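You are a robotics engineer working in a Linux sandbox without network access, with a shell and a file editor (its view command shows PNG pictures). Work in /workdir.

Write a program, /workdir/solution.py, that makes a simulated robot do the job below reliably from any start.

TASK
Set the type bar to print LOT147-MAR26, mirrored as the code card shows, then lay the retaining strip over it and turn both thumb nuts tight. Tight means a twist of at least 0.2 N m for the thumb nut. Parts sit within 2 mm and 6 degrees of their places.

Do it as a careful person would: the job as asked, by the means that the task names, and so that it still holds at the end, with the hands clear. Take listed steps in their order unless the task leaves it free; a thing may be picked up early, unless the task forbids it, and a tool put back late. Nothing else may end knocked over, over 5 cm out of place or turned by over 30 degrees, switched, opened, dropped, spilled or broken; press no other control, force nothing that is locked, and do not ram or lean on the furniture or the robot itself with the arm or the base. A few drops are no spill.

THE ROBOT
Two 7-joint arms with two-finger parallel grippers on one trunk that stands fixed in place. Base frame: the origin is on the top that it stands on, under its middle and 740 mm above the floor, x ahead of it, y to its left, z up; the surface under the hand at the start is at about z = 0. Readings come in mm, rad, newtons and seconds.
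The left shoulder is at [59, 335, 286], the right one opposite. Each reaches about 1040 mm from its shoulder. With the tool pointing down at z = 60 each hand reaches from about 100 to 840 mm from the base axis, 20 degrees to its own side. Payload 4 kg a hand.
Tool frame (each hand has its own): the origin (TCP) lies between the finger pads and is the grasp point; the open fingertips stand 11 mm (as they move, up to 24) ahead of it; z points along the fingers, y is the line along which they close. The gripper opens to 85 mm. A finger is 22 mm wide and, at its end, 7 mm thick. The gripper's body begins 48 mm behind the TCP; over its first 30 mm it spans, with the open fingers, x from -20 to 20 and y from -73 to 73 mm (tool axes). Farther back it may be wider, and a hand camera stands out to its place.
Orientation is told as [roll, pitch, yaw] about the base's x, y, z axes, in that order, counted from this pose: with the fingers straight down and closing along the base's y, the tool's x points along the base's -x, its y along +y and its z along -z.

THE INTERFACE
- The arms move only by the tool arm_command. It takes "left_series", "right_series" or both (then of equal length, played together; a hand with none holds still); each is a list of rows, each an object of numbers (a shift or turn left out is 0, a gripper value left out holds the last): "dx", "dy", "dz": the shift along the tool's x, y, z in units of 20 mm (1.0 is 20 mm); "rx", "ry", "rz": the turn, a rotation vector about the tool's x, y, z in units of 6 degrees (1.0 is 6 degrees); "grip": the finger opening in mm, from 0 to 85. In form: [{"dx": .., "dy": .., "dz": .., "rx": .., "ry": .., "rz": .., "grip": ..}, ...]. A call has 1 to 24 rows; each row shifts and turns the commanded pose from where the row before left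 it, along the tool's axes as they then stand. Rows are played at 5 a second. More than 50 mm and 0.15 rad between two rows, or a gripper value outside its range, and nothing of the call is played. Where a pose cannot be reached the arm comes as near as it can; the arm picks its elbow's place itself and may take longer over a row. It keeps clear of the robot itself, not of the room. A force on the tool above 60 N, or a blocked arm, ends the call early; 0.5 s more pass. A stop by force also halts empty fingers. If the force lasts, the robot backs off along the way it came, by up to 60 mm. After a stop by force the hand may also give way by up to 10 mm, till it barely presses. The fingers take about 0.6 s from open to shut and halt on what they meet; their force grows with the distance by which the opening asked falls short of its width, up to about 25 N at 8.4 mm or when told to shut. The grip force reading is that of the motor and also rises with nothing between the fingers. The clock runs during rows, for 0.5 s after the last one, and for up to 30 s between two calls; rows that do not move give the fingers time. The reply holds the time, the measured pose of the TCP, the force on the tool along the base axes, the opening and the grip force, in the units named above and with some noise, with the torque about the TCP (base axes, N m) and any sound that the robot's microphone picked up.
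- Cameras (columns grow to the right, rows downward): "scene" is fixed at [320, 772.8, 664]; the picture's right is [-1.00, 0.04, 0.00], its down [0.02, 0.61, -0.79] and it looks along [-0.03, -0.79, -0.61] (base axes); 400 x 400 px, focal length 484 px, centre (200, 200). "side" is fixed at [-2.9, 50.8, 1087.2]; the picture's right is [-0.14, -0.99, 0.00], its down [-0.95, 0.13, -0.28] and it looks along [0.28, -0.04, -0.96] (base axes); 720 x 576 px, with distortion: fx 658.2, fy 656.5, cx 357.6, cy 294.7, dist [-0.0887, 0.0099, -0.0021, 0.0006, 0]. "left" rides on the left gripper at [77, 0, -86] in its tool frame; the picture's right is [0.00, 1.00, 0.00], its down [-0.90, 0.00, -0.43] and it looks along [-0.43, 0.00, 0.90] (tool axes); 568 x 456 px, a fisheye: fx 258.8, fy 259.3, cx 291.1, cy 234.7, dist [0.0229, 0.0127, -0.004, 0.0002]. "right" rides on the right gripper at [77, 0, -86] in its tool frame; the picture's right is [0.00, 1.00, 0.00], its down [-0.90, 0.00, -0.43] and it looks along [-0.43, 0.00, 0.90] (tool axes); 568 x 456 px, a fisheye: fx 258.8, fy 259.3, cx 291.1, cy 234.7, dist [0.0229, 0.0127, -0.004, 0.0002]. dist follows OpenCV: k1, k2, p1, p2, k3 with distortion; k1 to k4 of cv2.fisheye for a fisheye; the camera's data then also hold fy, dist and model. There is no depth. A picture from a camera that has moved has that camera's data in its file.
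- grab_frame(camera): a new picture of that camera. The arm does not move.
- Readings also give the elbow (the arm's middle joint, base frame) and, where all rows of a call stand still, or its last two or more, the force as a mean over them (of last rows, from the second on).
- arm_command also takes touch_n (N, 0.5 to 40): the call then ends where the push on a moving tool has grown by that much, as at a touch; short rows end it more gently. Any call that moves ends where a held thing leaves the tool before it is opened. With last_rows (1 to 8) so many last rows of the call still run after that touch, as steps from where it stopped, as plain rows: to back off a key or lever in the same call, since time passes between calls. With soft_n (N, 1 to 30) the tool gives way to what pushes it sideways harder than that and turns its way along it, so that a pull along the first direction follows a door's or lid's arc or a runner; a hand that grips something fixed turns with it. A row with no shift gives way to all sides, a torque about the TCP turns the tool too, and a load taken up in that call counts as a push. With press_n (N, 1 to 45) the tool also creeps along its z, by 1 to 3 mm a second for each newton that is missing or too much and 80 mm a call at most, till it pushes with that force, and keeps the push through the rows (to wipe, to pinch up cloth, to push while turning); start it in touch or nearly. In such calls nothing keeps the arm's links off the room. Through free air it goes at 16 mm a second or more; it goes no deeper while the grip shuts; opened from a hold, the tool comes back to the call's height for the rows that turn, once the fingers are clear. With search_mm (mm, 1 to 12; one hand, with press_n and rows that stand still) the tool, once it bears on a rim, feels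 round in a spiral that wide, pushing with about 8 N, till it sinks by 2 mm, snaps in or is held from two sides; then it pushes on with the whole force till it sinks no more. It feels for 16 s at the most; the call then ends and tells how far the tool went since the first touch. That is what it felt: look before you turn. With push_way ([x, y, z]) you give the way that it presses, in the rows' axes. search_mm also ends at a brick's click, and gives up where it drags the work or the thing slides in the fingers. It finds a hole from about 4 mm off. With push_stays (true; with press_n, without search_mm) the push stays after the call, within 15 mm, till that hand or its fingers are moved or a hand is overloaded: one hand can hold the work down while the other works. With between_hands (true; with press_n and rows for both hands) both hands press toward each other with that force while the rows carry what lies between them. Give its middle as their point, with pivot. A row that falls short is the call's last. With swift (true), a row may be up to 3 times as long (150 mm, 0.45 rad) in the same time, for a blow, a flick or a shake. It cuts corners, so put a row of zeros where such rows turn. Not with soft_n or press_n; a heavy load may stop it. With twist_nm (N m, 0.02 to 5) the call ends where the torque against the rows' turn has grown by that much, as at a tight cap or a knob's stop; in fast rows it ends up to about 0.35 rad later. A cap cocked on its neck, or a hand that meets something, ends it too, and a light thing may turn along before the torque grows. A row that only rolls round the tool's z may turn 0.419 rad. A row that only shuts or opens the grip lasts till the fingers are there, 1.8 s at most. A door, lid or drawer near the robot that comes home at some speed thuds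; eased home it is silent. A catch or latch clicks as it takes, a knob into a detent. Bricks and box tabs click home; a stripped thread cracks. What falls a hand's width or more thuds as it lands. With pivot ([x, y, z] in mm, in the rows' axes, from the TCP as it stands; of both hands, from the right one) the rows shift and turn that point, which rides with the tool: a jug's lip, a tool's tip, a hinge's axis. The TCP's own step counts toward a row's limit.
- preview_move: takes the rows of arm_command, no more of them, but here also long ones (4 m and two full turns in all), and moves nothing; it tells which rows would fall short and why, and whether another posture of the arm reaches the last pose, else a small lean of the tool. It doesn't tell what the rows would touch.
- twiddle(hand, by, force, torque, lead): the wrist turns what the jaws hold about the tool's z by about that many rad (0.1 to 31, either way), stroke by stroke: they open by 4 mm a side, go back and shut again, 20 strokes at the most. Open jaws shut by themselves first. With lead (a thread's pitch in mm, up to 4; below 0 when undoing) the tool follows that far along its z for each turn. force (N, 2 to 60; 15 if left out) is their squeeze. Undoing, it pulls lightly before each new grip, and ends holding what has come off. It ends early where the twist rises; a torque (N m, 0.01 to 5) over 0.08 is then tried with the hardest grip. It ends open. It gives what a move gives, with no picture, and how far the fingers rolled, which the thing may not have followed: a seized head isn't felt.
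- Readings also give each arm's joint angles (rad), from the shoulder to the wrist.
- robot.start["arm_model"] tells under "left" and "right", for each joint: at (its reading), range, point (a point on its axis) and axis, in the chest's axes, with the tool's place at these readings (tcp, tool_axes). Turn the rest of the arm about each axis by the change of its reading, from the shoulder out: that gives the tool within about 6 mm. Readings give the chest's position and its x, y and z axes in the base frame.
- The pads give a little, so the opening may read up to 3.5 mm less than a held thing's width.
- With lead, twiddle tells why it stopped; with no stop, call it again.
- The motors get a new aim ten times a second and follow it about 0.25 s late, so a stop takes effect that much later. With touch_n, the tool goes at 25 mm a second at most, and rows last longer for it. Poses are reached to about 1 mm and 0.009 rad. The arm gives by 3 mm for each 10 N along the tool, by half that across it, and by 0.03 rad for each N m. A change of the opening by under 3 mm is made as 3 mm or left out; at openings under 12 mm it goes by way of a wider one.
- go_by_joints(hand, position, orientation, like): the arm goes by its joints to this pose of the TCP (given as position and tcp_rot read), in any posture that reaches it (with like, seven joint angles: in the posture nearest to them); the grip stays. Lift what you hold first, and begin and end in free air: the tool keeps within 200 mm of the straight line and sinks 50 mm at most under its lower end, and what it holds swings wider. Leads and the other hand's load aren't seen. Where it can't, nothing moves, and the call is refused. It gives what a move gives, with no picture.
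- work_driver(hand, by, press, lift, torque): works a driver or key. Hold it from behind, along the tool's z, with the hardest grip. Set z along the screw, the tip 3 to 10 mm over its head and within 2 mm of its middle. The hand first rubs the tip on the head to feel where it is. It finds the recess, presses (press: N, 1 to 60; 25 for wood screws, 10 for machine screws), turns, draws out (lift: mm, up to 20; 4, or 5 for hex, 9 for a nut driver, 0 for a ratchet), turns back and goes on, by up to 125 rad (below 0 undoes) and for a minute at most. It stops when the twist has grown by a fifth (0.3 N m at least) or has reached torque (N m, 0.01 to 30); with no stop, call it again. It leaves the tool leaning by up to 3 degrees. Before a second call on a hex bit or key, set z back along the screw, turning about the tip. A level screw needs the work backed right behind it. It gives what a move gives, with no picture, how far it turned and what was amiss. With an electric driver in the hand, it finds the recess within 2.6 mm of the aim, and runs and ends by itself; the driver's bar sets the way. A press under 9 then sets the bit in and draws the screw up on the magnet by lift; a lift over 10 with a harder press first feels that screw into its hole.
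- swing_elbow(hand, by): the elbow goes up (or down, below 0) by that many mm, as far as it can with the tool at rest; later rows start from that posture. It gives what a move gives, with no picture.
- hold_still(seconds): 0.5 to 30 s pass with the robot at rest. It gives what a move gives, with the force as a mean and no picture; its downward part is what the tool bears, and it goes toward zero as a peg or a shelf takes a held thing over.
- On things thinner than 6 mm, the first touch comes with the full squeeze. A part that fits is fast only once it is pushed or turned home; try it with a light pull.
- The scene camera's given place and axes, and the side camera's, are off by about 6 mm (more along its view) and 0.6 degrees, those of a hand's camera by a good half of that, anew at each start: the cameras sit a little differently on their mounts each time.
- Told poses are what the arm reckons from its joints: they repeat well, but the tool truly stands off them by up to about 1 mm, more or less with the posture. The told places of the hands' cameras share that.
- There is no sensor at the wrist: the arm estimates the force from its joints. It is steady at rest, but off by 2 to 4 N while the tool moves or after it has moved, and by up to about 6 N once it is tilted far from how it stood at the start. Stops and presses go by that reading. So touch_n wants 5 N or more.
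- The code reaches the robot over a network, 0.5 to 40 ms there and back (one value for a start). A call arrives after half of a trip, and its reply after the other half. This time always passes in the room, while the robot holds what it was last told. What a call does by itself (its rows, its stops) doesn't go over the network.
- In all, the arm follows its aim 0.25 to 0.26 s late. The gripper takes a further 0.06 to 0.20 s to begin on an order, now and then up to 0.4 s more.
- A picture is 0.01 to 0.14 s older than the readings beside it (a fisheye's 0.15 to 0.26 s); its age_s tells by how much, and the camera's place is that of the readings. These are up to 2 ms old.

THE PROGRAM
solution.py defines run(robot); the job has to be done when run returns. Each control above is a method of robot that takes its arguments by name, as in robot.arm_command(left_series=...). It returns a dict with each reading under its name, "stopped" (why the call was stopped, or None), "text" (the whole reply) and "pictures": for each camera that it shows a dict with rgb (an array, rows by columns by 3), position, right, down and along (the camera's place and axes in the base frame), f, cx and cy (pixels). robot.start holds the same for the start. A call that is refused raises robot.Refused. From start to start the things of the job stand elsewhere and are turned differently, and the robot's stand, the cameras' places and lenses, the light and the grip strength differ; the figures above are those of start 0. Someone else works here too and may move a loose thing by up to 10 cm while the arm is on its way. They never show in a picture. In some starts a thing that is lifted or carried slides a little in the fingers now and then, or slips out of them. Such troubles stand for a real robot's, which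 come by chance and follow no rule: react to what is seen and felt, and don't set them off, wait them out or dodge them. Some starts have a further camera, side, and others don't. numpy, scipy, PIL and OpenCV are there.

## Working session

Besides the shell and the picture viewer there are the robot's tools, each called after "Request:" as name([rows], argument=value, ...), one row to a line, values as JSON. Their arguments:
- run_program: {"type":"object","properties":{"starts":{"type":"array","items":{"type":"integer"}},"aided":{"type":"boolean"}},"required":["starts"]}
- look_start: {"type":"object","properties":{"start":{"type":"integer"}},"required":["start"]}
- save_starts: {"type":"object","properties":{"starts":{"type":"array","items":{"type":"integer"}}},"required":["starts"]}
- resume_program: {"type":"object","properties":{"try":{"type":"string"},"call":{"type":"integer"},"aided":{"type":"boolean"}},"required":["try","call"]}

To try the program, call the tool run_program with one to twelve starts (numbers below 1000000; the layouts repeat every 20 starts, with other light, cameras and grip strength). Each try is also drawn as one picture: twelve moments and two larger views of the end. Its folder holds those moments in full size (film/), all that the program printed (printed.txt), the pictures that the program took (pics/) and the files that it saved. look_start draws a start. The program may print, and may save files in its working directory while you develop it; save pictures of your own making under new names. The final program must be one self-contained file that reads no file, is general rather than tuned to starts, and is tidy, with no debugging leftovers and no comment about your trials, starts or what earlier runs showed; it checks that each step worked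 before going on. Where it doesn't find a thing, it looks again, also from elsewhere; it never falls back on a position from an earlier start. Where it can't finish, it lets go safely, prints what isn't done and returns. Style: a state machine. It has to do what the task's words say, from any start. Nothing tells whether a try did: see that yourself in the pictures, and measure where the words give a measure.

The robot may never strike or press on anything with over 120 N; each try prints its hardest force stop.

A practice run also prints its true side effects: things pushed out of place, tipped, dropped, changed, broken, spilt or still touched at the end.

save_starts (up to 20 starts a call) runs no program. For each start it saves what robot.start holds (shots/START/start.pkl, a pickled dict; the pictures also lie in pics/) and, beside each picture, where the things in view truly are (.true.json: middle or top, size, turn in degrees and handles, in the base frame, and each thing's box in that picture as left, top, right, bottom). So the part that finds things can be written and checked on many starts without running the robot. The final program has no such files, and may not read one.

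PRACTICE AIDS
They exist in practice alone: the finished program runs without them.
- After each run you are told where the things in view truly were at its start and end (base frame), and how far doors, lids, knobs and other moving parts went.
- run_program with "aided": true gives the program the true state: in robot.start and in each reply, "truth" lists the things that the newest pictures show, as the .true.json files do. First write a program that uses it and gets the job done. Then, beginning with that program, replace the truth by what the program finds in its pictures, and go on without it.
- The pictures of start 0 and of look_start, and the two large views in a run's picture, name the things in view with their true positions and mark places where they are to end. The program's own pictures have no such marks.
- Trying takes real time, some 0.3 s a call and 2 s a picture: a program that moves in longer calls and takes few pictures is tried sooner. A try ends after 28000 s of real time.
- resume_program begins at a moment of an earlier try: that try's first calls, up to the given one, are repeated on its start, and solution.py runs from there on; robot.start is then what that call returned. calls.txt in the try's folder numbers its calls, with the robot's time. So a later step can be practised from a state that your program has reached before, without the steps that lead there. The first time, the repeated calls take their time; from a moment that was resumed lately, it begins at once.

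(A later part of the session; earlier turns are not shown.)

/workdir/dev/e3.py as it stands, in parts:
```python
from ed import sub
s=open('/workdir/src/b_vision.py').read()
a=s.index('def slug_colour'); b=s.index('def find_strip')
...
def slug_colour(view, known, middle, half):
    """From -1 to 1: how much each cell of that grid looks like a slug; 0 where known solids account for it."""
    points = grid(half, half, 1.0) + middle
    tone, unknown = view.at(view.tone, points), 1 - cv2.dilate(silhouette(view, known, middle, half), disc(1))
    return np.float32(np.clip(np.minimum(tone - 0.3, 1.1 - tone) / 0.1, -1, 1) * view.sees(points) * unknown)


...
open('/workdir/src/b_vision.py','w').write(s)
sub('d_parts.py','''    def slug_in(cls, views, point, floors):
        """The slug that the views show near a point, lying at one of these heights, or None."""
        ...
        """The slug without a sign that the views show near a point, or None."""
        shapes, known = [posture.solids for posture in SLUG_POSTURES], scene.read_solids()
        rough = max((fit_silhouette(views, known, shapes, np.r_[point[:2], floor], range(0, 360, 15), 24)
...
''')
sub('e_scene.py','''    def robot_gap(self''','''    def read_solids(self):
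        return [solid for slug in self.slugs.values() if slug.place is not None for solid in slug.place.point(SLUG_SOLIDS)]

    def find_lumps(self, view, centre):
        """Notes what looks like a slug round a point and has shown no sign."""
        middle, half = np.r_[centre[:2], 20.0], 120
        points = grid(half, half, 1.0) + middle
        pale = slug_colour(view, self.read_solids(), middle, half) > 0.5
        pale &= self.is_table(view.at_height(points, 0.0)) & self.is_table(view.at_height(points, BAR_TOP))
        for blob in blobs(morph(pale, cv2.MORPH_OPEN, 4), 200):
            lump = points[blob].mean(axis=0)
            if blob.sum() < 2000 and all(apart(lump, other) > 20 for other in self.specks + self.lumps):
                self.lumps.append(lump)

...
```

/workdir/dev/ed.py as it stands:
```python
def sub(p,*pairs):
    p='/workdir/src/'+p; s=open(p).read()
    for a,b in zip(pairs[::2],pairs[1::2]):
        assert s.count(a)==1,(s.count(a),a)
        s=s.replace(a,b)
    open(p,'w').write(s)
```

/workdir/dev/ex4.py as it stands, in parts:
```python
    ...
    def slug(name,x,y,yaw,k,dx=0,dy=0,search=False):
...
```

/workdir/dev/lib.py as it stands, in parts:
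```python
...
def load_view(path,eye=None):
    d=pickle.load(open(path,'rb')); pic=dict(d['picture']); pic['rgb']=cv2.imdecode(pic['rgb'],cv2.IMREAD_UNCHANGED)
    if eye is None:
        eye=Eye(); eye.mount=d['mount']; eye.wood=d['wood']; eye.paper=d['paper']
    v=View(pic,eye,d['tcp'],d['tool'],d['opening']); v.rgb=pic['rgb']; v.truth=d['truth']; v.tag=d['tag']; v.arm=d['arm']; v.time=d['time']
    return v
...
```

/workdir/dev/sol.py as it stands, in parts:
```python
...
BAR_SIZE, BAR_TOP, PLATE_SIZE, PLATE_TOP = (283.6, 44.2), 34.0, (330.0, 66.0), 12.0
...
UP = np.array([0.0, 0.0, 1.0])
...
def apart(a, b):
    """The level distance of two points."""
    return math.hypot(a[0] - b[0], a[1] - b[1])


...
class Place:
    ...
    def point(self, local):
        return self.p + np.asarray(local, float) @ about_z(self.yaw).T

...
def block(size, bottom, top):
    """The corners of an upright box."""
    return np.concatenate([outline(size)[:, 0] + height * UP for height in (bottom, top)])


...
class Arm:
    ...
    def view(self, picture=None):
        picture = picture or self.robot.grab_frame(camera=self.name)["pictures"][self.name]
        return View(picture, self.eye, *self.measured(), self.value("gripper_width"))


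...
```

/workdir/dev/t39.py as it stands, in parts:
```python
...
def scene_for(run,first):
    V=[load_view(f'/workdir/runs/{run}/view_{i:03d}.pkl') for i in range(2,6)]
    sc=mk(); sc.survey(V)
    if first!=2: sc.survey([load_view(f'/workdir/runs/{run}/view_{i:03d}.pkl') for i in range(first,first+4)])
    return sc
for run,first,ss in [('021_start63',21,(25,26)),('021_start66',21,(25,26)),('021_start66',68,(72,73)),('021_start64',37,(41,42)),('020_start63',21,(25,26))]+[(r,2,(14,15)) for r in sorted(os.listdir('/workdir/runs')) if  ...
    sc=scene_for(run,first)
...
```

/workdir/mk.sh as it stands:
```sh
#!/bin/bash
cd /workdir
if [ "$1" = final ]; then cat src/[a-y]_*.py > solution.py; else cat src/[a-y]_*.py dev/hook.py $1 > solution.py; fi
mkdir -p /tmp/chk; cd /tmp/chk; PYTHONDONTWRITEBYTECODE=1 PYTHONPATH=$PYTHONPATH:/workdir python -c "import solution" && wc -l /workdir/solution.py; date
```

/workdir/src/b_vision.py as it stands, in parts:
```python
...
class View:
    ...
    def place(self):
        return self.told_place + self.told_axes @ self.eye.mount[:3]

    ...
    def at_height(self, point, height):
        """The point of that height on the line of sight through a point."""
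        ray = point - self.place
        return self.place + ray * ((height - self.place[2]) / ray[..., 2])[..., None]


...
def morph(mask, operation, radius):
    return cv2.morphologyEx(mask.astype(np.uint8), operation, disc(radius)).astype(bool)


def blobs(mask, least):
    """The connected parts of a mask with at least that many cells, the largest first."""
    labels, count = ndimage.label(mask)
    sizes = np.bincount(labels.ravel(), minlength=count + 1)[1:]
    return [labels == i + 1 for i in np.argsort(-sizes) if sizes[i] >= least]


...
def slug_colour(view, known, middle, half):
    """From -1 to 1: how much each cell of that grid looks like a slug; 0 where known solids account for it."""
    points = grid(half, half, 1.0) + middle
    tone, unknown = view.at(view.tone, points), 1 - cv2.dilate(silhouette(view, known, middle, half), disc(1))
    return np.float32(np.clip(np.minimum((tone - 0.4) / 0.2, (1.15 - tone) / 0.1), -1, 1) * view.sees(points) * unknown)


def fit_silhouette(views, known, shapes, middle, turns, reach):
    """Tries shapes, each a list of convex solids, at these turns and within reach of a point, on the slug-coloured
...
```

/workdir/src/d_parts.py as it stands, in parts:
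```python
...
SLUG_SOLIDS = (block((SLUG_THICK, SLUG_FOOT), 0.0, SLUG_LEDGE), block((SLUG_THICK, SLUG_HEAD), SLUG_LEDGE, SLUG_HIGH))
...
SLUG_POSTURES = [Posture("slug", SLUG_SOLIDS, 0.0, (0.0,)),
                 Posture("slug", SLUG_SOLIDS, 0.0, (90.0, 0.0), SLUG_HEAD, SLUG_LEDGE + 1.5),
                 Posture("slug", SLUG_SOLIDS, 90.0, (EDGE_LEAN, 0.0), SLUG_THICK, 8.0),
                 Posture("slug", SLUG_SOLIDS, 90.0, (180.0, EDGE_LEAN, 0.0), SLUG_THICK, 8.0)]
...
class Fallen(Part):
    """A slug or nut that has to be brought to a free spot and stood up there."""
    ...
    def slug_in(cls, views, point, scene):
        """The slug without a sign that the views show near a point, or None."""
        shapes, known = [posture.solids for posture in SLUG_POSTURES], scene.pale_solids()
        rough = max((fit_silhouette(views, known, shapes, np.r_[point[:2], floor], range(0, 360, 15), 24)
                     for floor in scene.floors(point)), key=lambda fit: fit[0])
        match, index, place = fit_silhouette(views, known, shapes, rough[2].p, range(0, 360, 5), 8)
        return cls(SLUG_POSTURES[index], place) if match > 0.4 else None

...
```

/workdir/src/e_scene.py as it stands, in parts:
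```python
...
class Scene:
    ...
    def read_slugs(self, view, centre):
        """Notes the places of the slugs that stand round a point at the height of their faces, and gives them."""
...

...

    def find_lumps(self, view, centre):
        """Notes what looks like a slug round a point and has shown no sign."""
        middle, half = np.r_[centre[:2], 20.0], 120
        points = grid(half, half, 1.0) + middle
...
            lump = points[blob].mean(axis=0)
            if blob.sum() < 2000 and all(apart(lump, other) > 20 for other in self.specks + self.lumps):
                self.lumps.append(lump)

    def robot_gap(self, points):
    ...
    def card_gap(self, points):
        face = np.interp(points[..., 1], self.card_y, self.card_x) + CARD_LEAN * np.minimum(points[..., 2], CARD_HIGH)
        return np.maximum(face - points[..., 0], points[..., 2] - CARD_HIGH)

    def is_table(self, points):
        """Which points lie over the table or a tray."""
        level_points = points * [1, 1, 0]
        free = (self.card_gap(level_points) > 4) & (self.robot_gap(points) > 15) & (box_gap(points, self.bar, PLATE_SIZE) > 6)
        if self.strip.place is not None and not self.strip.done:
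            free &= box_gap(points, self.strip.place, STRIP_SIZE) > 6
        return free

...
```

View /workdir/v/a.png

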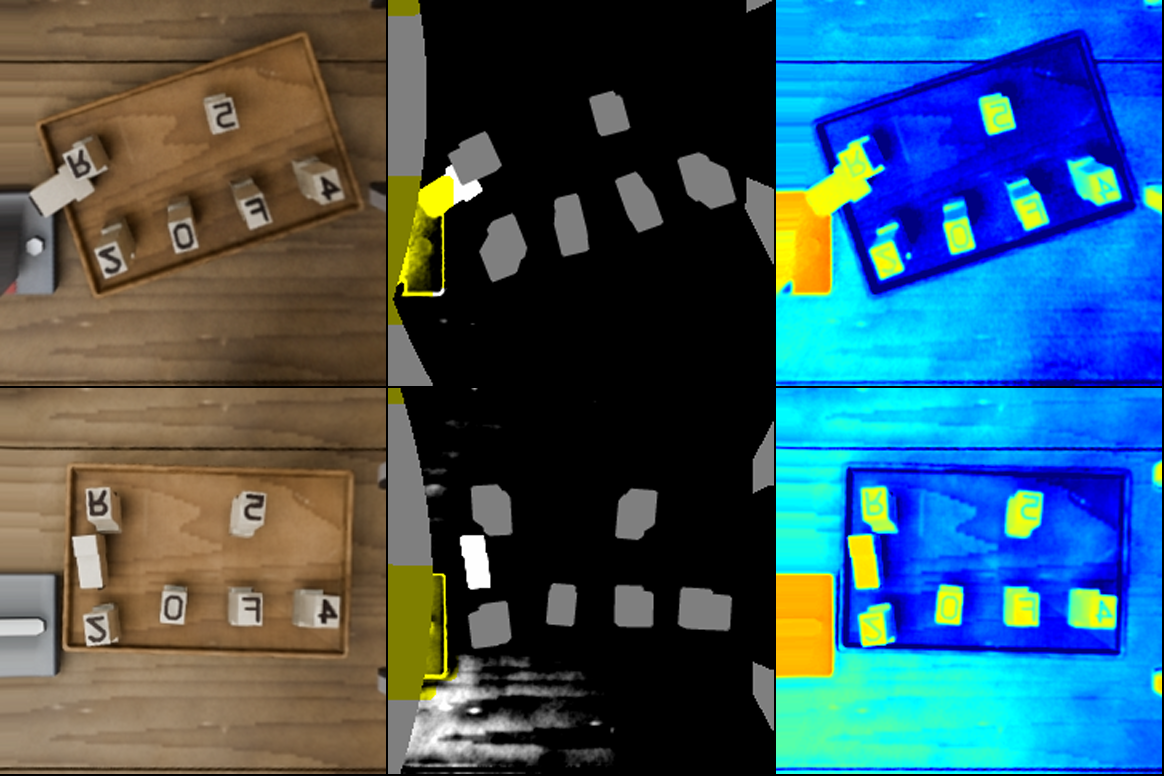

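```bash
cd /workdir/dev; cat > e4.py <<'E'
from ed import sub
sub('b_vision.py','np.clip(np.minimum(tone - 0.3, 1.1 - tone) / 0.1, -1, 1)','np.clip(np.minimum((tone - 0.4) / 0.2, (1.15 - tone) / 0.1), -1, 1)')
sub('e_scene.py','''    def read_solids(self):
        return [solid for slug in self.slugs.values() if slug.place is not None for solid in slug.place.point(SLUG_SOLIDS)]
''','''    def pale_solids(self):
        """The bar and the slugs that have been read."""
        slugs = [solid for slug in self.slugs.values() if slug.place is not None for solid in slug.place.point(SLUG_SOLIDS)]
        return slugs + [self.bar.point(block(PLATE_SIZE, 0.0, PLATE_TOP)), self.bar.point(block(BAR_SIZE, 0.0, BAR_TOP))]
''','''        pale = slug_colour(view, self.read_solids(), middle, half) > 0.5
        pale &= self.is_table(view.at_height(points, 0.0)) & self.is_table(view.at_height(points, BAR_TOP))
        for blob in blobs(morph(pale, cv2.MORPH_OPEN, 4), 200):
''','''        pale = (slug_colour(view, self.pale_solids(), middle, half) > 0.7) & self.is_table(points)
        for blob in blobs(morph(pale, cv2.MORPH_OPEN, 4), 150):
''')
sub('d_parts.py','scene.read_solids()','scene.pale_solids()')
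E
python e4.py; cat >> t39.py <<'E'
for run,first,ss,ex in [('021_start64',37,(41,42),44),('021_start66',38,(42,43),45),('021_start66',80,(84,85),87),('021_start66',90,(94,95),97)]:
    sc=scene_for(run,first); V=[load_view(f'/workdir/runs/{run}/view_{k:03d}.pkl') for k in range(ex,ex+3)]
    t=[t for v in V for t in v.truth if 'slug' in t['name'] and t.get('tilt',0)>20][0]; c=np.array(t['centre'])
    for v in V: sc.read_slugs(v,c*[1,1,0]+37.2*UP)
    f=Fallen.slug_in(V,c+[8,-7,0],sc); shapes=[p.solids for p in SLUG_POSTURES]
    print(run,t['centre'],t['yaw'],t['tilt'],'->',f and ([round(x) for x in f.posture.leans],np.round(f.place.p,1),f.place.yaw),f and [round(float(fit_silhouette(V,sc.pale_solids(),shapes[k:k+1],f.place.p,range(0,360,5),6)[0]),2) for k in range(4)])
E
python t39.py | grep -v "^015_start\(46\|52\)\|tag"
```

```text
021_start63 21 OTMARF-1234567 specks [] lumps [[253.0, -231.0]] [[253.0, -223.0, 17.0]]
021_start66 21 OTMARF-1234567 specks [] lumps [[554.0, 329.0], [307.0, -189.0]] [[306.0, -191.0, 15.0]]
021_start66 68 TMARF-1234567 specks [] lumps [[555.0, 333.0], [280.0, -189.0]] [[278.0, -180.0, 15.0]]
021_start64 37 TMARF-1234567 specks [[346.0, -294.0]] lumps [] [[336.0, -302.0, 19.0]]
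020_start63 21 OTMAF-1234567 specks [[285.0, -251.0]] lumps [] [[278.0, -236.0, 11.0], [288.0, -271.0, 11.0]]
015_start41 2 OTMARF-1234567 specks [[305.0, -383.0]] lumps [] []
015_start44 2 LOTMARF-1234567 specks [] lumps [] []
015_start45 2 LOTMARF-1234567 specks [] lumps [] []
015_start47 2 LOTMARF-1234567 specks [] lumps [] []
015_start49 2 LOTMARF-1234567 specks [] lumps [] []
015_start50 2 LOTMARF-1234567 specks [] lumps [] []
015_start51 2 LOTMARF-1234567 specks [] lumps [] []
015_start53 2 LOTMARF-1234567 specks [] lumps [] []
015_start54 2 LOTMARF-1234567 specks [] lumps [[490.0, 230.0]] []
015_start55 2 OTMARF-1234567 specks [[284.0, -346.0]] lumps [] []
021_start60 2 LOTMARF-1234567 specks [] lumps [] []
021_start63 2 LOTMARF-1234567 specks [] lumps [] []
021_start64 2 LOTMARF-1234567 specks [] lumps [[509.0, -429.0]] []
021_start66 2 LOTMARF-1234567 specks [[316.0, 259.0]] lumps [[543.0, 188.0]] []
021_start64 [336.0, -302.0, 19.0] -57.0 82 -> ([98, 0], array([ 337., -301.,    4.]), 35) [0.49, 0.37, 0.59, 0.53]
021_start66 [306.0, -191.0, 15.0] -86.0 99 -> ([98, 0], array([ 308., -190.,    4.]), 185) [0.37, 0.34, 0.53, 0.41]
021_start66 [278.0, -180.0, 15.0] -91.0 75 -> ([90, 0], array([ 278., -181.,    4.]), 95) [0.62, 0.69, 0.59, 0.56]
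021_start66 [386.0, -37.0, 7.0] 98.0 90 -> ([90, 0], array([386., -37.,   0.]), 95) [0.61, 0.78, 0.64, 0.51]
```

```bash
cd /workdir/dev; cat > e4.py <<'E'
from ed import sub
sub('e_scene.py','''            if blob.sum() < 2000 and all(apart(lump, other) > 20 for other in self.specks + self.lumps):
                self.lumps.append(lump)
''','''            is_new = all(apart(lump, other) > 20 for other in self.specks + self.lumps)
            if is_new and blob.sum() < 2000 and self.card_gap(view.at_height(lump, 0.0)) > 20:
                self.lumps.append(lump)
''')
E
python e4.py; sed -i "s/+\[(r,2,(14,15)) for r in sorted(os.listdir('\/workdir\/runs')) if r\[:3\] in('015','021')\]/+[(r,2,(14,15)) for r in ('015_start54','021_start64','021_start66')]/" t39.py; python t39.py | head -8; python tplan.py 0 1 2 | cut -c1-120; cd ..; ./mk.sh
```

```text
021_start63 21 OTMARF-1234567 specks [] lumps [[253.0, -231.0]] [[253.0, -223.0, 17.0]]
021_start66 21 OTMARF-1234567 specks [] lumps [[307.0, -189.0]] [[306.0, -191.0, 15.0]]
021_start66 68 TMARF-1234567 specks [] lumps [[280.0, -189.0]] [[278.0, -180.0, 15.0]]
021_start64 37 TMARF-1234567 specks [[346.0, -294.0]] lumps [] [[336.0, -302.0, 19.0]]
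020_start63 21 OTMAF-1234567 specks [[285.0, -251.0]] lumps [] [[278.0, -236.0, 11.0], [288.0, -271.0, 11.0]]
015_start54 2 LOTMARF-1234567 specks [] lumps [] []
021_start64 2 LOTMARF-1234567 specks [] lumps [] []
021_start66 2 LOTMARF-1234567 specks [[316.0, 259.0]] lumps [] []
0 2s 1054 L:l-17>-20 O:l-19>-21 T:l103>-22 1:l-72>-23 4:r9>-28t-15* 4:r54>27 7:r10>26 -:l-93>-26 M:l-85>-27 A:l-97>-29 R
1 4s 1211 L:r-42>-124c1.1 O:r-27>-83t-15* O:r-101>-127 T:l105>-23 1:l-71>-24 4:r-26>-135 7:l-90>-25 -:l-89>-26 M:l-83>-2
2 2s 977 L:r84>47 O:r76>45 T:l115>-25 1:l-64>-26 4:r94>39 7:l-80>-28 -:l-81>-29 M:l-75>-30 A:l-82>-32 R:r-99>31 2:r-104>
1941 /workdir/solution.py
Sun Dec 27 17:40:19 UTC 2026
```

Request:
run_program(starts=[100,101,102,103,104,105,106,107,108,109])

```text
start 100: the program ran to its end; ended at 957 s after 444 calls; force stops 0; side effects: none; picture: runs/022_start100/film.png
truly, at the start (base frame, mm): letter l slug middle [297.0, -284.0, 21.0], turned -86.0 degrees; letter o slug middle [239.0, -285.0, 21.0], turned -93.0 degrees; letter t slug middle [299.0, 251.0, 21.0], turned 84.0 degrees; figure one slug middle [351.0, 200.0, 21.0], turned -96.0 degrees; figure four slug middle [240.0, -373.0, 21.0], turned -91.0 degrees; figure seven slug middle [305.0, 295.0, 21.0], turned -101.0 degrees; dash slug middle [368.0, 331.0, 21.0], turned -92.0 degrees; letter m slug middle [356.0, 244.0, 21.0], turned -101.0 degrees; letter a slug middle [310.0, 339.0, 21.0], turned -94.0 degrees; letter r slug middle [296.0, -240.0, 21.0], turned 96.0 degrees; figure two slug middle [238.0, -241.0, 21.0], turned 94.0 degrees; figure six slug middle [362.0, 288.0, 21.0], turned -94.0 degrees; retaining strip middle [395.0, 0.0, 16.0], turned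 -90.0 degrees; thumb nut middle [304.0, 24.0, 6.0], turned 51.0 degrees; thumb nut middle [473.0, -123.0, 6.0], turned -83.0 degrees; type leaflet middle [617.0, -255.0, 133.0], turned -87.0 degrees
truly, at the end (base frame, mm): letter l slug middle [215.0, -93.0, 39.0], turned -91.0 degrees; letter o slug middle [215.0, -76.0, 39.0], turned -90.0 degrees; letter t slug middle [215.0, -59.0, 39.0], turned -90.0 degrees; figure one slug middle [215.0, -43.0, 39.0], turned -89.0 degrees; figure four slug middle [215.0, -26.0, 39.0], turned -90.0 degrees; figure seven slug middle [215.0, -9.0, 39.0], turned -89.0 degrees; dash slug middle [215.0, 8.0, 39.0], turned -90.0 degrees; letter m slug middle [215.0, 25.0, 39.0], turned -90.0 degrees; letter a slug middle [215.0, 42.0, 39.0], turned -89.0 degrees; letter r slug middle [215.0, 59.0, 39.0], turned -91.0 degrees; figure two slug middle [215.0, 76.0, 39.0], turned -90.0 degrees; figure six slug middle [215.0, 93.0, 39.0], turned -91.0 degrees; retaining strip middle [215.0, 0.0, 38.0], turned -90.0 degrees; thumb nut middle [215.0, 124.0, 48.0], turned 16.0 degrees; thumb nut middle [215.0, -124.0, 48.0], turned -26.0 degrees; figure five slug middle [297.0, -328.0, 21.0], turned -93.0 degrees
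Done: the type is set and clamped.

start 101: the program ran to its end; ended at 1079 s after 523 calls; force stops 0; side effects: none; picture: runs/022_start101/film.png
truly, at the start (base frame, mm): letter l slug middle [305.0, -383.0, 21.0], turned -54.0 degrees; letter o slug middle [257.0, -415.0, 21.0], turned -61.0 degrees; letter t slug middle [316.0, 184.0, 21.0], turned 75.0 degrees; figure one slug middle [359.0, 126.0, 21.0], turned -105.0 degrees; figure four slug middle [305.0, -489.0, 21.0], turned -59.0 degrees; figure seven slug middle [328.0, 227.0, 21.0], turned -110.0 degrees; dash slug middle [396.0, 253.0, 21.0], turned -101.0 degrees; letter m slug middle [371.0, 168.0, 21.0], turned -110.0 degrees; letter a slug middle [340.0, 269.0, 21.0], turned -103.0 degrees; letter r slug middle [281.0, -346.0, 21.0], turned 128.0 degrees; figure two slug middle [232.0, -378.0, 21.0], turned 126.0 degrees; figure six slug middle [384.0, 210.0, 21.0], turned -103.0 degrees; retaining strip middle [445.0, -100.0, 16.0], turned -90.0 degrees; thumb nut middle [485.0, -277.0, 6.0], turned 149.0 degrees; thumb nut middle [378.0, -78.0, 6.0], turned -16.0 degrees; code card middle [616.0, 99.0, 133.0], turned -90.0 degrees
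truly, at the end (base frame, mm): letter l slug middle [265.0, -193.0, 39.0], turned -89.0 degrees; letter o slug middle [265.0, -176.0, 39.0], turned -90.0 degrees; letter t slug middle [265.0, -160.0, 39.0], turned -90.0 degrees; figure one slug middle [265.0, -142.0, 39.0], turned -90.0 degrees; figure four slug middle [265.0, -125.0, 39.0], turned -90.0 degrees; figure seven slug middle [265.0, -108.0, 39.0], turned -91.0 degrees; dash slug middle [265.0, -92.0, 39.0], turned -90.0 degrees; letter m slug middle [265.0, -74.0, 39.0], turned -90.0 degrees; letter a slug middle [265.0, -57.0, 39.0], turned -90.0 degrees; letter r slug middle [265.0, -40.0, 39.0], turned -90.0 degrees; figure two slug middle [265.0, -23.0, 39.0], turned -90.0 degrees; figure six slug middle [265.0, -6.0, 39.0], turned -90.0 degrees; retaining strip middle [265.0, -100.0, 38.0], turned -90.0 degrees; thumb nut middle [265.0, -224.0, 48.0], turned 126.0 degrees; thumb nut middle [265.0, 24.0, 48.0], turned -77.0 degrees; figure five slug middle [329.0, -420.0, 21.0], turned -61.0 degrees
the retaining strip has shifted in the fingers
the retaining strip has shifted in the fingers
Done: the type is set and clamped.

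start 102: the program ran to its end; ended at 1469 s after 702 calls; force stops 0; side effects: none; picture: runs/022_start102/film.png
truly, at the start (base frame, mm): letter l slug middle [432.0, -301.0, 21.0], turned -91.0 degrees; letter o slug middle [374.0, -298.0, 21.0], turned -98.0 degrees; letter t slug middle [332.0, 203.0, 21.0], turned 89.0 degrees; figure one slug middle [388.0, 157.0, 21.0], turned -91.0 degrees; figure four slug middle [369.0, -386.0, 21.0], turned -96.0 degrees; figure seven slug middle [334.0, 247.0, 21.0], turned -96.0 degrees; dash slug middle [394.0, 289.0, 21.0], turned -87.0 degrees; letter m slug middle [390.0, 201.0, 21.0], turned -96.0 degrees; letter a slug middle [336.0, 291.0, 21.0], turned -89.0 degrees; letter r slug middle [435.0, -257.0, 21.0], turned 91.0 degrees; figure two slug middle [377.0, -254.0, 21.0], turned 89.0 degrees; figure six slug middle [392.0, 245.0, 21.0], turned -89.0 degrees; retaining strip middle [445.0, -50.0, 16.0], turned -90.0 degrees; thumb nut middle [185.0, -247.0, 6.0], turned -26.0 degrees; thumb nut middle [250.0, -268.0, 6.0], turned 138.0 degrees; type leaflet middle [618.0, -304.0, 133.0], turned -98.0 degrees
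truly, at the end (base frame, mm): letter l slug middle [265.0, -143.0, 39.0], turned -90.0 degrees; letter o slug middle [265.0, -127.0, 39.0], turned -90.0 degrees; letter t slug middle [265.0, -109.0, 39.0], turned -90.0 degrees; figure one slug middle [265.0, -93.0, 39.0], turned -90.0 degrees; figure four slug middle [265.0, -75.0, 39.0], turned -90.0 degrees; figure seven slug middle [265.0, -59.0, 39.0], turned -90.0 degrees; dash slug middle [265.0, -42.0, 39.0], turned -90.0 degrees; letter m slug middle [265.0, -24.0, 39.0], turned -90.0 degrees; letter a slug middle [265.0, -8.0, 39.0], turned -90.0 degrees; letter r slug middle [265.0, 9.0, 39.0], turned -90.0 degrees; figure two slug middle [265.0, 26.0, 39.0], turned -90.0 degrees; figure six slug middle [265.0, 43.0, 39.0], turned -90.0 degrees; retaining strip middle [266.0, -50.0, 38.0], turned -90.0 degrees; thumb nut middle [158.0, -260.0, 13.0], turned 45.0 degrees; thumb nut middle [265.0, -174.0, 48.0], turned 146.0 degrees; figure five slug middle [429.0, -345.0, 21.0], turned -98.0 degrees
the slug T has shifted in the fingers
the slug T has shifted in the fingers
the slug R has shifted in the fingers
the left hand was stopped: stopped in row 4 (left hand): the held thing left the tool; the commanded pose is now the measured one
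the left thumb nut is not in its place
the left thumb nut is no longer where it was
the left thumb nut lies upside down
the fingers did not close on the fallen thumb nut
the left thumb nut is no longer where it was
the left thumb nut is no longer where it was
the left thumb nut is no longer where it was
the left thumb nut is no longer where it was
the left thumb nut is no longer where it was
the left thumb nut is no longer where it was
the left thumb nut is no longer where it was
the left thumb nut is no longer where it was
the left hand has no free way
the left hand could not reach its aim
the left thumb nut is no longer where it was
the left thumb nut lies upside down
the fingers did not close on the fallen thumb nut
the left hand could not reach its aim
the left hand has no free way
the left hand could not reach its aim
the left thumb nut lies upside down
Not done: the left thumb nut is not in place

start 103: the program ran to its end; ended at 1021 s after 458 calls; force stops 0; side effects: none; picture: runs/022_start103/film.png
truly, at the start (base frame, mm): letter l slug middle [287.0, -282.0, 21.0], turned -69.0 degrees; letter o slug middle [232.0, -300.0, 21.0], turned -76.0 degrees; letter t slug middle [345.0, 187.0, 21.0], turned 115.0 degrees; figure one slug middle [416.0, 171.0, 21.0], turned -65.0 degrees; figure four slug middle [259.0, -384.0, 21.0], turned -74.0 degrees; figure seven slug middle [327.0, 228.0, 21.0], turned -70.0 degrees; dash slug middle [363.0, 291.0, 21.0], turned -61.0 degrees; letter m slug middle [398.0, 211.0, 21.0], turned -70.0 degrees; letter a slug middle [310.0, 268.0, 21.0], turned -63.0 degrees; letter r slug middle [273.0, -240.0, 21.0], turned 113.0 degrees; figure two slug middle [218.0, -258.0, 21.0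], turned 111.0 degrees; figure six slug middle [381.0, 251.0, 21.0], turned -63.0 degrees; retaining strip middle [395.0, -50.0, 16.0], turned -90.0 degrees; thumb nut middle [150.0, 48.0, 6.0], turned 151.0 degrees; thumb nut middle [293.0, -76.0, 6.0], turned -159.0 degrees; type leaflet middle [560.0, -271.0, 133.0], turned -92.0 degrees
truly, at the end (base frame, mm): letter l slug middle [215.0, -144.0, 39.0], turned -90.0 degrees; letter o slug middle [215.0, -126.0, 39.0], turned -90.0 degrees; letter t slug middle [215.0, -110.0, 39.0], turned -90.0 degrees; figure one slug middle [215.0, -93.0, 39.0], turned -90.0 degrees; figure four slug middle [215.0, -75.0, 39.0], turned -90.0 degrees; figure seven slug middle [215.0, -59.0, 39.0], turned -91.0 degrees; dash slug middle [215.0, -42.0, 39.0], turned -90.0 degrees; letter m slug middle [215.0, -24.0, 39.0], turned -90.0 degrees; letter a slug middle [215.0, -7.0, 39.0], turned -90.0 degrees; letter r slug middle [215.0, 9.0, 39.0], turned -90.0 degrees; figure two slug middle [215.0, 26.0, 39.0], turned -90.0 degrees; figure six slug middle [215.0, 43.0, 39.0], turned -90.0 degrees; retaining strip middle [216.0, -50.0, 38.0], turned -90.0 degrees; thumb nut middle [215.0, 74.0, 48.0], turned 66.0 degrees; thumb nut middle [215.0, -174.0, 48.0], turned 175.0 degrees; figure five slug middle [301.0, -323.0, 21.0], turned -76.0 degrees
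Done: the type is set and clamped.

start 104: the program ran to its end; ended at 982 s after 451 calls; force stops 0; side effects: none; picture: runs/022_start104/film.png
truly, at the start (base frame, mm): letter l slug middle [422.0, -317.0, 21.0], turned -79.0 degrees; letter o slug middle [365.0, -325.0, 21.0], turned -86.0 degrees; letter t slug middle [358.0, 199.0, 21.0], turned 77.0 degrees; figure one slug middle [404.0, 142.0, 21.0], turned -103.0 degrees; figure four slug middle [376.0, -412.0, 21.0], turned -84.0 degrees; figure seven slug middle [369.0, 242.0, 21.0], turned -108.0 degrees; dash slug middle [436.0, 270.0, 21.0], turned -99.0 degrees; letter m slug middle [415.0, 185.0, 21.0], turned -108.0 degrees; letter a slug middle [380.0, 285.0, 21.0], turned -101.0 degrees; letter r slug middle [416.0, -274.0, 21.0], turned 103.0 degrees; figure two slug middle [359.0, -281.0, 21.0], turned 101.0 degrees; figure six slug middle [425.0, 228.0, 21.0], turned -101.0 degrees; retaining strip middle [445.0, -50.0, 16.0], turned -90.0 degrees; thumb nut middle [221.0, 210.0, 6.0], turned -92.0 degrees; thumb nut middle [152.0, -187.0, 6.0], turned -67.0 degrees; figure five slug middle [428.0, -361.0, 21.0], turned -86.0 degrees
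truly, at the end (base frame, mm): letter l slug middle [265.0, -144.0, 39.0], turned -90.0 degrees; letter o slug middle [265.0, -126.0, 39.0], turned -90.0 degrees; letter t slug middle [265.0, -110.0, 39.0], turned -90.0 degrees; figure one slug middle [265.0, -93.0, 39.0], turned -90.0 degrees; figure four slug middle [265.0, -76.0, 39.0], turned -90.0 degrees; figure seven slug middle [265.0, -58.0, 39.0], turned -91.0 degrees; dash slug middle [265.0, -42.0, 39.0], turned -89.0 degrees; letter m slug middle [265.0, -24.0, 39.0], turned -90.0 degrees; letter a slug middle [265.0, -8.0, 39.0], turned -91.0 degrees; letter r slug middle [265.0, 9.0, 39.0], turned -89.0 degrees; figure two slug middle [265.0, 26.0, 39.0], turned -90.0 degrees; figure six slug middle [265.0, 44.0, 39.0], turned -90.0 degrees; retaining strip middle [265.0, -50.0, 38.0], turned -90.0 degrees; thumb nut middle [265.0, 74.0, 48.0], turned -122.0 degrees; thumb nut middle [265.0, -174.0, 48.0], turned -101.0 degrees; letter f slug middle [370.0, -369.0, 21.0], turned -81.0 degrees
the slug 1 has shifted in the fingers
Done: the type is set and clamped.

start 105: the program ran to its end; ended at 1076 s after 499 calls; force stops 0; side effects: none; picture: runs/022_start105/film.png
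truly, at the start (base frame, mm): letter l slug middle [301.0, -376.0, 21.0], turned -112.0 degrees; letter o slug middle [248.0, -352.0, 21.0], turned -119.0 degrees; letter t slug middle [242.0, 161.0, 21.0], turned 95.0 degrees; figure one slug middle [304.0, 121.0, 21.0], turned -85.0 degrees; figure four slug middle [211.0, -432.0, 21.0], turned -117.0 degrees; figure seven slug middle [239.0, 205.0, 21.0], turned -90.0 degrees; dash slug middle [293.0, 253.0, 21.0], turned -81.0 degrees; letter m slug middle [300.0, 165.0, 21.0], turned -90.0 degrees; letter a slug middle [236.0, 248.0, 21.0], turned -83.0 degrees; letter r slug middle [319.0, -336.0, 21.0], turned 70.0 degrees; figure two slug middle [267.0, -312.0, 21.0], turned 68.0 degrees; figure six slug middle [297.0, 209.0, 21.0], turned -83.0 degrees; retaining strip middle [395.0, -100.0, 16.0], turned -90.0 degrees; thumb nut middle [312.0, -178.0, 6.0], turned -180.0 degrees; thumb nut middle [425.0, 81.0, 6.0], turned 90.0 degrees; type leaflet middle [588.0, -335.0, 133.0], turned -98.0 degrees
truly, at the end (base frame, mm): letter l slug middle [215.0, -193.0, 39.0], turned -90.0 degrees; letter o slug middle [215.0, -177.0, 39.0], turned -90.0 degrees; letter t slug middle [215.0, -160.0, 39.0], turned -90.0 degrees; figure one slug middle [215.0, -143.0, 39.0], turned -90.0 degrees; figure four slug middle [215.0, -126.0, 39.0], turned -90.0 degrees; figure seven slug middle [215.0, -109.0, 39.0], turned -91.0 degrees; dash slug middle [215.0, -92.0, 39.0], turned -90.0 degrees; letter m slug middle [215.0, -74.0, 39.0], turned -90.0 degrees; letter a slug middle [215.0, -57.0, 39.0], turned -90.0 degrees; letter r slug middle [215.0, -41.0, 39.0], turned -90.0 degrees; figure two slug middle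 [215.0, -23.0, 39.0], turned -90.0 degrees; figure six slug middle [215.0, -6.0, 39.0], turned -90.0 degrees; retaining strip middle [215.0, -100.0, 38.0], turned -90.0 degrees; thumb nut middle [215.0, -224.0, 48.0], turned 146.0 degrees; thumb nut middle [215.0, 24.0, 48.0], turned 62.0 degrees; figure five slug middle [282.0, -416.0, 21.0], turned -119.0 degrees
the slug - has shifted in the fingers
Done: the type is set and clamped.

start 106: the program ran to its end; ended at 1065 s after 509 calls; force stops 0; side effects: none; picture: runs/022_start106/film.png
truly, at the start (base frame, mm): letter l slug middle [337.0, -244.0, 21.0], turned -88.0 degrees; letter o slug middle [279.0, -243.0, 21.0], turned -95.0 degrees; letter t slug middle [407.0, 256.0, 21.0], turned 84.0 degrees; figure one slug middle [459.0, 205.0, 21.0], turned -96.0 degrees; figure four slug middle [277.0, -331.0, 21.0], turned -93.0 degrees; figure seven slug middle [413.0, 300.0, 21.0], turned -101.0 degrees; dash slug middle [476.0, 336.0, 21.0], turned -92.0 degrees; letter m slug middle [465.0, 248.0, 21.0], turned -101.0 degrees; letter a slug middle [419.0, 343.0, 21.0], turned -94.0 degrees; letter r slug middle [338.0, -200.0, 21.0], turned 94.0 degrees; figure two slug middle [280.0, -199.0, 21.0], turned 92.0 degrees; figure six slug middle [471.0, 292.0, 21.0], turned -94.0 degrees; retaining strip middle [445.0, 0.0, 16.0], turned -90.0 degrees; thumb nut middle [310.0, 248.0, 6.0], turned -137.0 degrees; thumb nut middle [346.0, 94.0, 6.0], turned -152.0 degrees; code card middle [648.0, 224.0, 133.0], turned -95.0 degrees
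truly, at the end (base frame, mm): letter l slug middle [265.0, -93.0, 39.0], turned -91.0 degrees; letter o slug middle [265.0, -76.0, 39.0], turned -90.0 degrees; letter t slug middle [265.0, -60.0, 39.0], turned -90.0 degrees; figure one slug middle [265.0, -43.0, 39.0], turned -91.0 degrees; figure four slug middle [265.0, -26.0, 39.0], turned -90.0 degrees; figure seven slug middle [265.0, -9.0, 39.0], turned -90.0 degrees; dash slug middle [265.0, 9.0, 39.0], turned -90.0 degrees; letter m slug middle [265.0, 25.0, 39.0], turned -90.0 degrees; letter a slug middle [265.0, 43.0, 39.0], turned -90.0 degrees; letter r slug middle [265.0, 59.0, 39.0], turned -90.0 degrees; figure two slug middle [265.0, 77.0, 39.0], turned -90.0 degrees; figure six slug middle [265.0, 93.0, 39.0], turned -90.0 degrees; retaining strip middle [315.0, 0.0, 10.0], turned -90.0 degrees; thumb nut middle [265.0, 124.0, 48.0], turned -133.0 degrees; thumb nut middle [265.0, -124.0, 48.0], turned 155.0 degrees; figure five slug middle [336.0, -288.0, 21.0], turned -95.0 degrees
the retaining strip has shifted in the fingers
the left hand was stopped: stopped in row 9 (left hand): the held thing left the tool; the commanded pose is now the measured one
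the fingers touched something beside the right thumb nut
the fingers touched something beside the right thumb nut
the fingers touched something beside the right thumb nut
the fingers touched something beside the right thumb nut
Done: the type is set and clamped.

start 107: the program ran to its end; ended at 1006 s after 463 calls; force stops 0; side effects: none; picture: runs/022_start107/film.png
truly, at the start (base frame, mm): letter l slug middle [286.0, -253.0, 21.0], turned -91.0 degrees; letter o slug middle [228.0, -248.0, 21.0], turned -98.0 degrees; letter t slug middle [303.0, 301.0, 21.0], turned 94.0 degrees; figure one slug middle [363.0, 260.0, 21.0], turned -86.0 degrees; figure four slug middle [222.0, -336.0, 21.0], turned -96.0 degrees; figure seven slug middle [301.0, 345.0, 21.0], turned -91.0 degrees; dash slug middle [356.0, 392.0, 21.0], turned -82.0 degrees; letter m slug middle [361.0, 304.0, 21.0], turned -91.0 degrees; letter a slug middle [298.0, 388.0, 21.0], turned -84.0 degrees; letter r slug middle [290.0, -209.0, 21.0], turned 91.0 degrees; figure two slug middle [232.0, -204.0, 21.0], turned 89.0 degrees; figure six slug middle [358.0, 348.0, 21.0], turned -84.0 degrees; retaining strip middle [395.0, 50.0, 16.0], turned -90.0 degrees; thumb nut middle [458.0, 252.0, 6.0], turned -166.0 degrees; thumb nut middle [287.0, 20.0, 6.0], turned 172.0 degrees; type leaflet middle [599.0, -201.0, 133.0], turned -80.0 degrees
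truly, at the end (base frame, mm): letter l slug middle [215.0, -44.0, 39.0], turned -90.0 degrees; letter o slug middle [215.0, -27.0, 39.0], turned -90.0 degrees; letter t slug middle [215.0, -9.0, 39.0], turned -90.0 degrees; figure one slug middle [215.0, 8.0, 39.0], turned -90.0 degrees; figure four slug middle [215.0, 24.0, 39.0], turned -89.0 degrees; figure seven slug middle [215.0, 41.0, 39.0], turned -90.0 degrees; dash slug middle [215.0, 58.0, 39.0], turned -90.0 degrees; letter m slug middle [215.0, 75.0, 39.0], turned -90.0 degrees; letter a slug middle [215.0, 93.0, 39.0], turned -90.0 degrees; letter r slug middle [215.0, 109.0, 39.0], turned -90.0 degrees; figure two slug middle [215.0, 126.0, 39.0], turned -90.0 degrees; figure six slug middle [215.0, 143.0, 39.0], turned -90.0 degrees; retaining strip middle [216.0, 51.0, 38.0], turned -90.0 degrees; thumb nut middle [215.0, 174.0, 48.0], turned 169.0 degrees; thumb nut middle [215.0, -74.0, 48.0], turned 116.0 degrees; type tray middle [331.0, 324.0, 5.0], turned -87.0 degrees
Done: the type is set and clamped.

start 108: the program ran to its end; ended at 961 s after 450 calls; force stops 0; side effects: none; picture: runs/022_start108/film.png
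truly, at the start (base frame, mm): letter l slug middle [413.0, -370.0, 21.0], turned -84.0 degrees; letter o slug middle [355.0, -373.0, 21.0], turned -91.0 degrees; letter t slug middle [297.0, 140.0, 21.0], turned 79.0 degrees; figure one slug middle [345.0, 85.0, 21.0], turned -101.0 degrees; figure four slug middle [360.0, -461.0, 21.0], turned -89.0 degrees; figure seven slug middle [306.0, 183.0, 21.0], turned -106.0 degrees; dash slug middle [372.0, 214.0, 21.0], turned -97.0 degrees; letter m slug middle [354.0, 128.0, 21.0], turned -106.0 degrees; letter a slug middle [316.0, 226.0, 21.0], turned -99.0 degrees; letter r slug middle [411.0, -326.0, 21.0], turned 98.0 degrees; figure two slug middle [353.0, -329.0, 21.0], turned 96.0 degrees; figure six slug middle [363.0, 171.0, 21.0], turned -99.0 degrees; retaining strip middle [445.0, -100.0, 16.0], turned -90.0 degrees; thumb nut middle [377.0, -14.0, 6.0], turned -122.0 degrees; thumb nut middle [225.0, -339.0, 6.0], turned 21.0 degrees; figure three slug middle [288.0, 97.0, 21.0], turned -104.0 degrees
truly, at the end (base frame, mm): letter l slug middle [265.0, -193.0, 39.0], turned -90.0 degrees; letter o slug middle [265.0, -176.0, 39.0], turned -91.0 degrees; letter t slug middle [265.0, -159.0, 39.0], turned -90.0 degrees; figure one slug middle [265.0, -143.0, 39.0], turned -90.0 degrees; figure four slug middle [265.0, -125.0, 39.0], turned -90.0 degrees; figure seven slug middle [265.0, -108.0, 39.0], turned -90.0 degrees; dash slug middle [265.0, -91.0, 39.0], turned -90.0 degrees; letter m slug middle [265.0, -74.0, 39.0], turned -90.0 degrees; letter a slug middle [265.0, -58.0, 39.0], turned -90.0 degrees; letter r slug middle [265.0, -40.0, 39.0], turned -90.0 degrees; figure two slug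 middle [265.0, -24.0, 39.0], turned -91.0 degrees; figure six slug middle [265.0, -7.0, 39.0], turned -90.0 degrees; retaining strip middle [265.0, -101.0, 38.0], turned -90.0 degrees; thumb nut middle [265.0, 24.0, 48.0], turned -150.0 degrees; thumb nut middle [265.0, -224.0, 48.0], turned -7.0 degrees; letter f slug middle [357.0, -417.0, 21.0], turned -86.0 degrees
the retaining strip has shifted in the fingers
Done: the type is set and clamped.

start 109: the program ran to its end; ended at 1045 s after 482 calls; force stops 0; side effects: none; picture: runs/022_start109/film.png
truly, at the start (base frame, mm): letter l slug middle [381.0, -331.0, 21.0], turned -68.0 degrees; letter o slug middle [327.0, -350.0, 21.0], turned -75.0 degrees; letter t slug middle [382.0, 206.0, 21.0], turned 87.0 degrees; figure one slug middle [437.0, 158.0, 21.0], turned -93.0 degrees; figure four slug middle [356.0, -433.0, 21.0], turned -73.0 degrees; figure seven slug middle [385.0, 250.0, 21.0], turned -98.0 degrees; dash slug middle [445.0, 290.0, 21.0], turned -89.0 degrees; letter m slug middle [440.0, 202.0, 21.0], turned -98.0 degrees; letter a slug middle [388.0, 294.0, 21.0], turned -91.0 degrees; letter r slug middle [367.0, -289.0, 21.0], turned 114.0 degrees; figure two slug middle [312.0, -308.0, 21.0], turned 112.0 degrees; figure six slug middle [443.0, 246.0, 21.0], turned -91.0 degrees; retaining strip middle [445.0, -50.0, 16.0], turned -90.0 degrees; thumb nut middle [516.0, 62.0, 6.0], turned -136.0 degrees; thumb nut middle [521.0, -102.0, 6.0], turned -131.0 degrees; figure three slug middle [379.0, 162.0, 21.0], turned -96.0 degrees
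truly, at the end (base frame, mm): letter l slug middle [265.0, -144.0, 39.0], turned -90.0 degrees; letter o slug middle [265.0, -127.0, 39.0], turned -90.0 degrees; letter t slug middle [265.0, -109.0, 39.0], turned -90.0 degrees; figure one slug middle [265.0, -93.0, 39.0], turned -90.0 degrees; figure four slug middle [265.0, -76.0, 39.0], turned -91.0 degrees; figure seven slug middle [265.0, -59.0, 39.0], turned -89.0 degrees; dash slug middle [265.0, -42.0, 39.0], turned -90.0 degrees; letter m slug middle [265.0, -24.0, 39.0], turned -90.0 degrees; letter a slug middle [265.0, -8.0, 39.0], turned -90.0 degrees; letter r slug middle [265.0, 9.0, 39.0], turned -90.0 degrees; figure two slug middle [265.0, 26.0, 39.0], turned -90.0 degrees; figure six slug middle [265.0, 43.0, 39.0], turned -90.0 degrees; retaining strip middle [265.0, -50.0, 38.0], turned -90.0 degrees; thumb nut middle [265.0, 74.0, 48.0], turned -127.0 degrees; thumb nut middle [265.0, -174.0, 48.0], turned 173.0 degrees; letter f slug middle [341.0, -391.0, 21.0], turned -70.0 degrees
the slug T has shifted in the fingers
the left thumb nut has moved
the left thumb nut is no longer where it was
Done: the type is set and clamped.
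```

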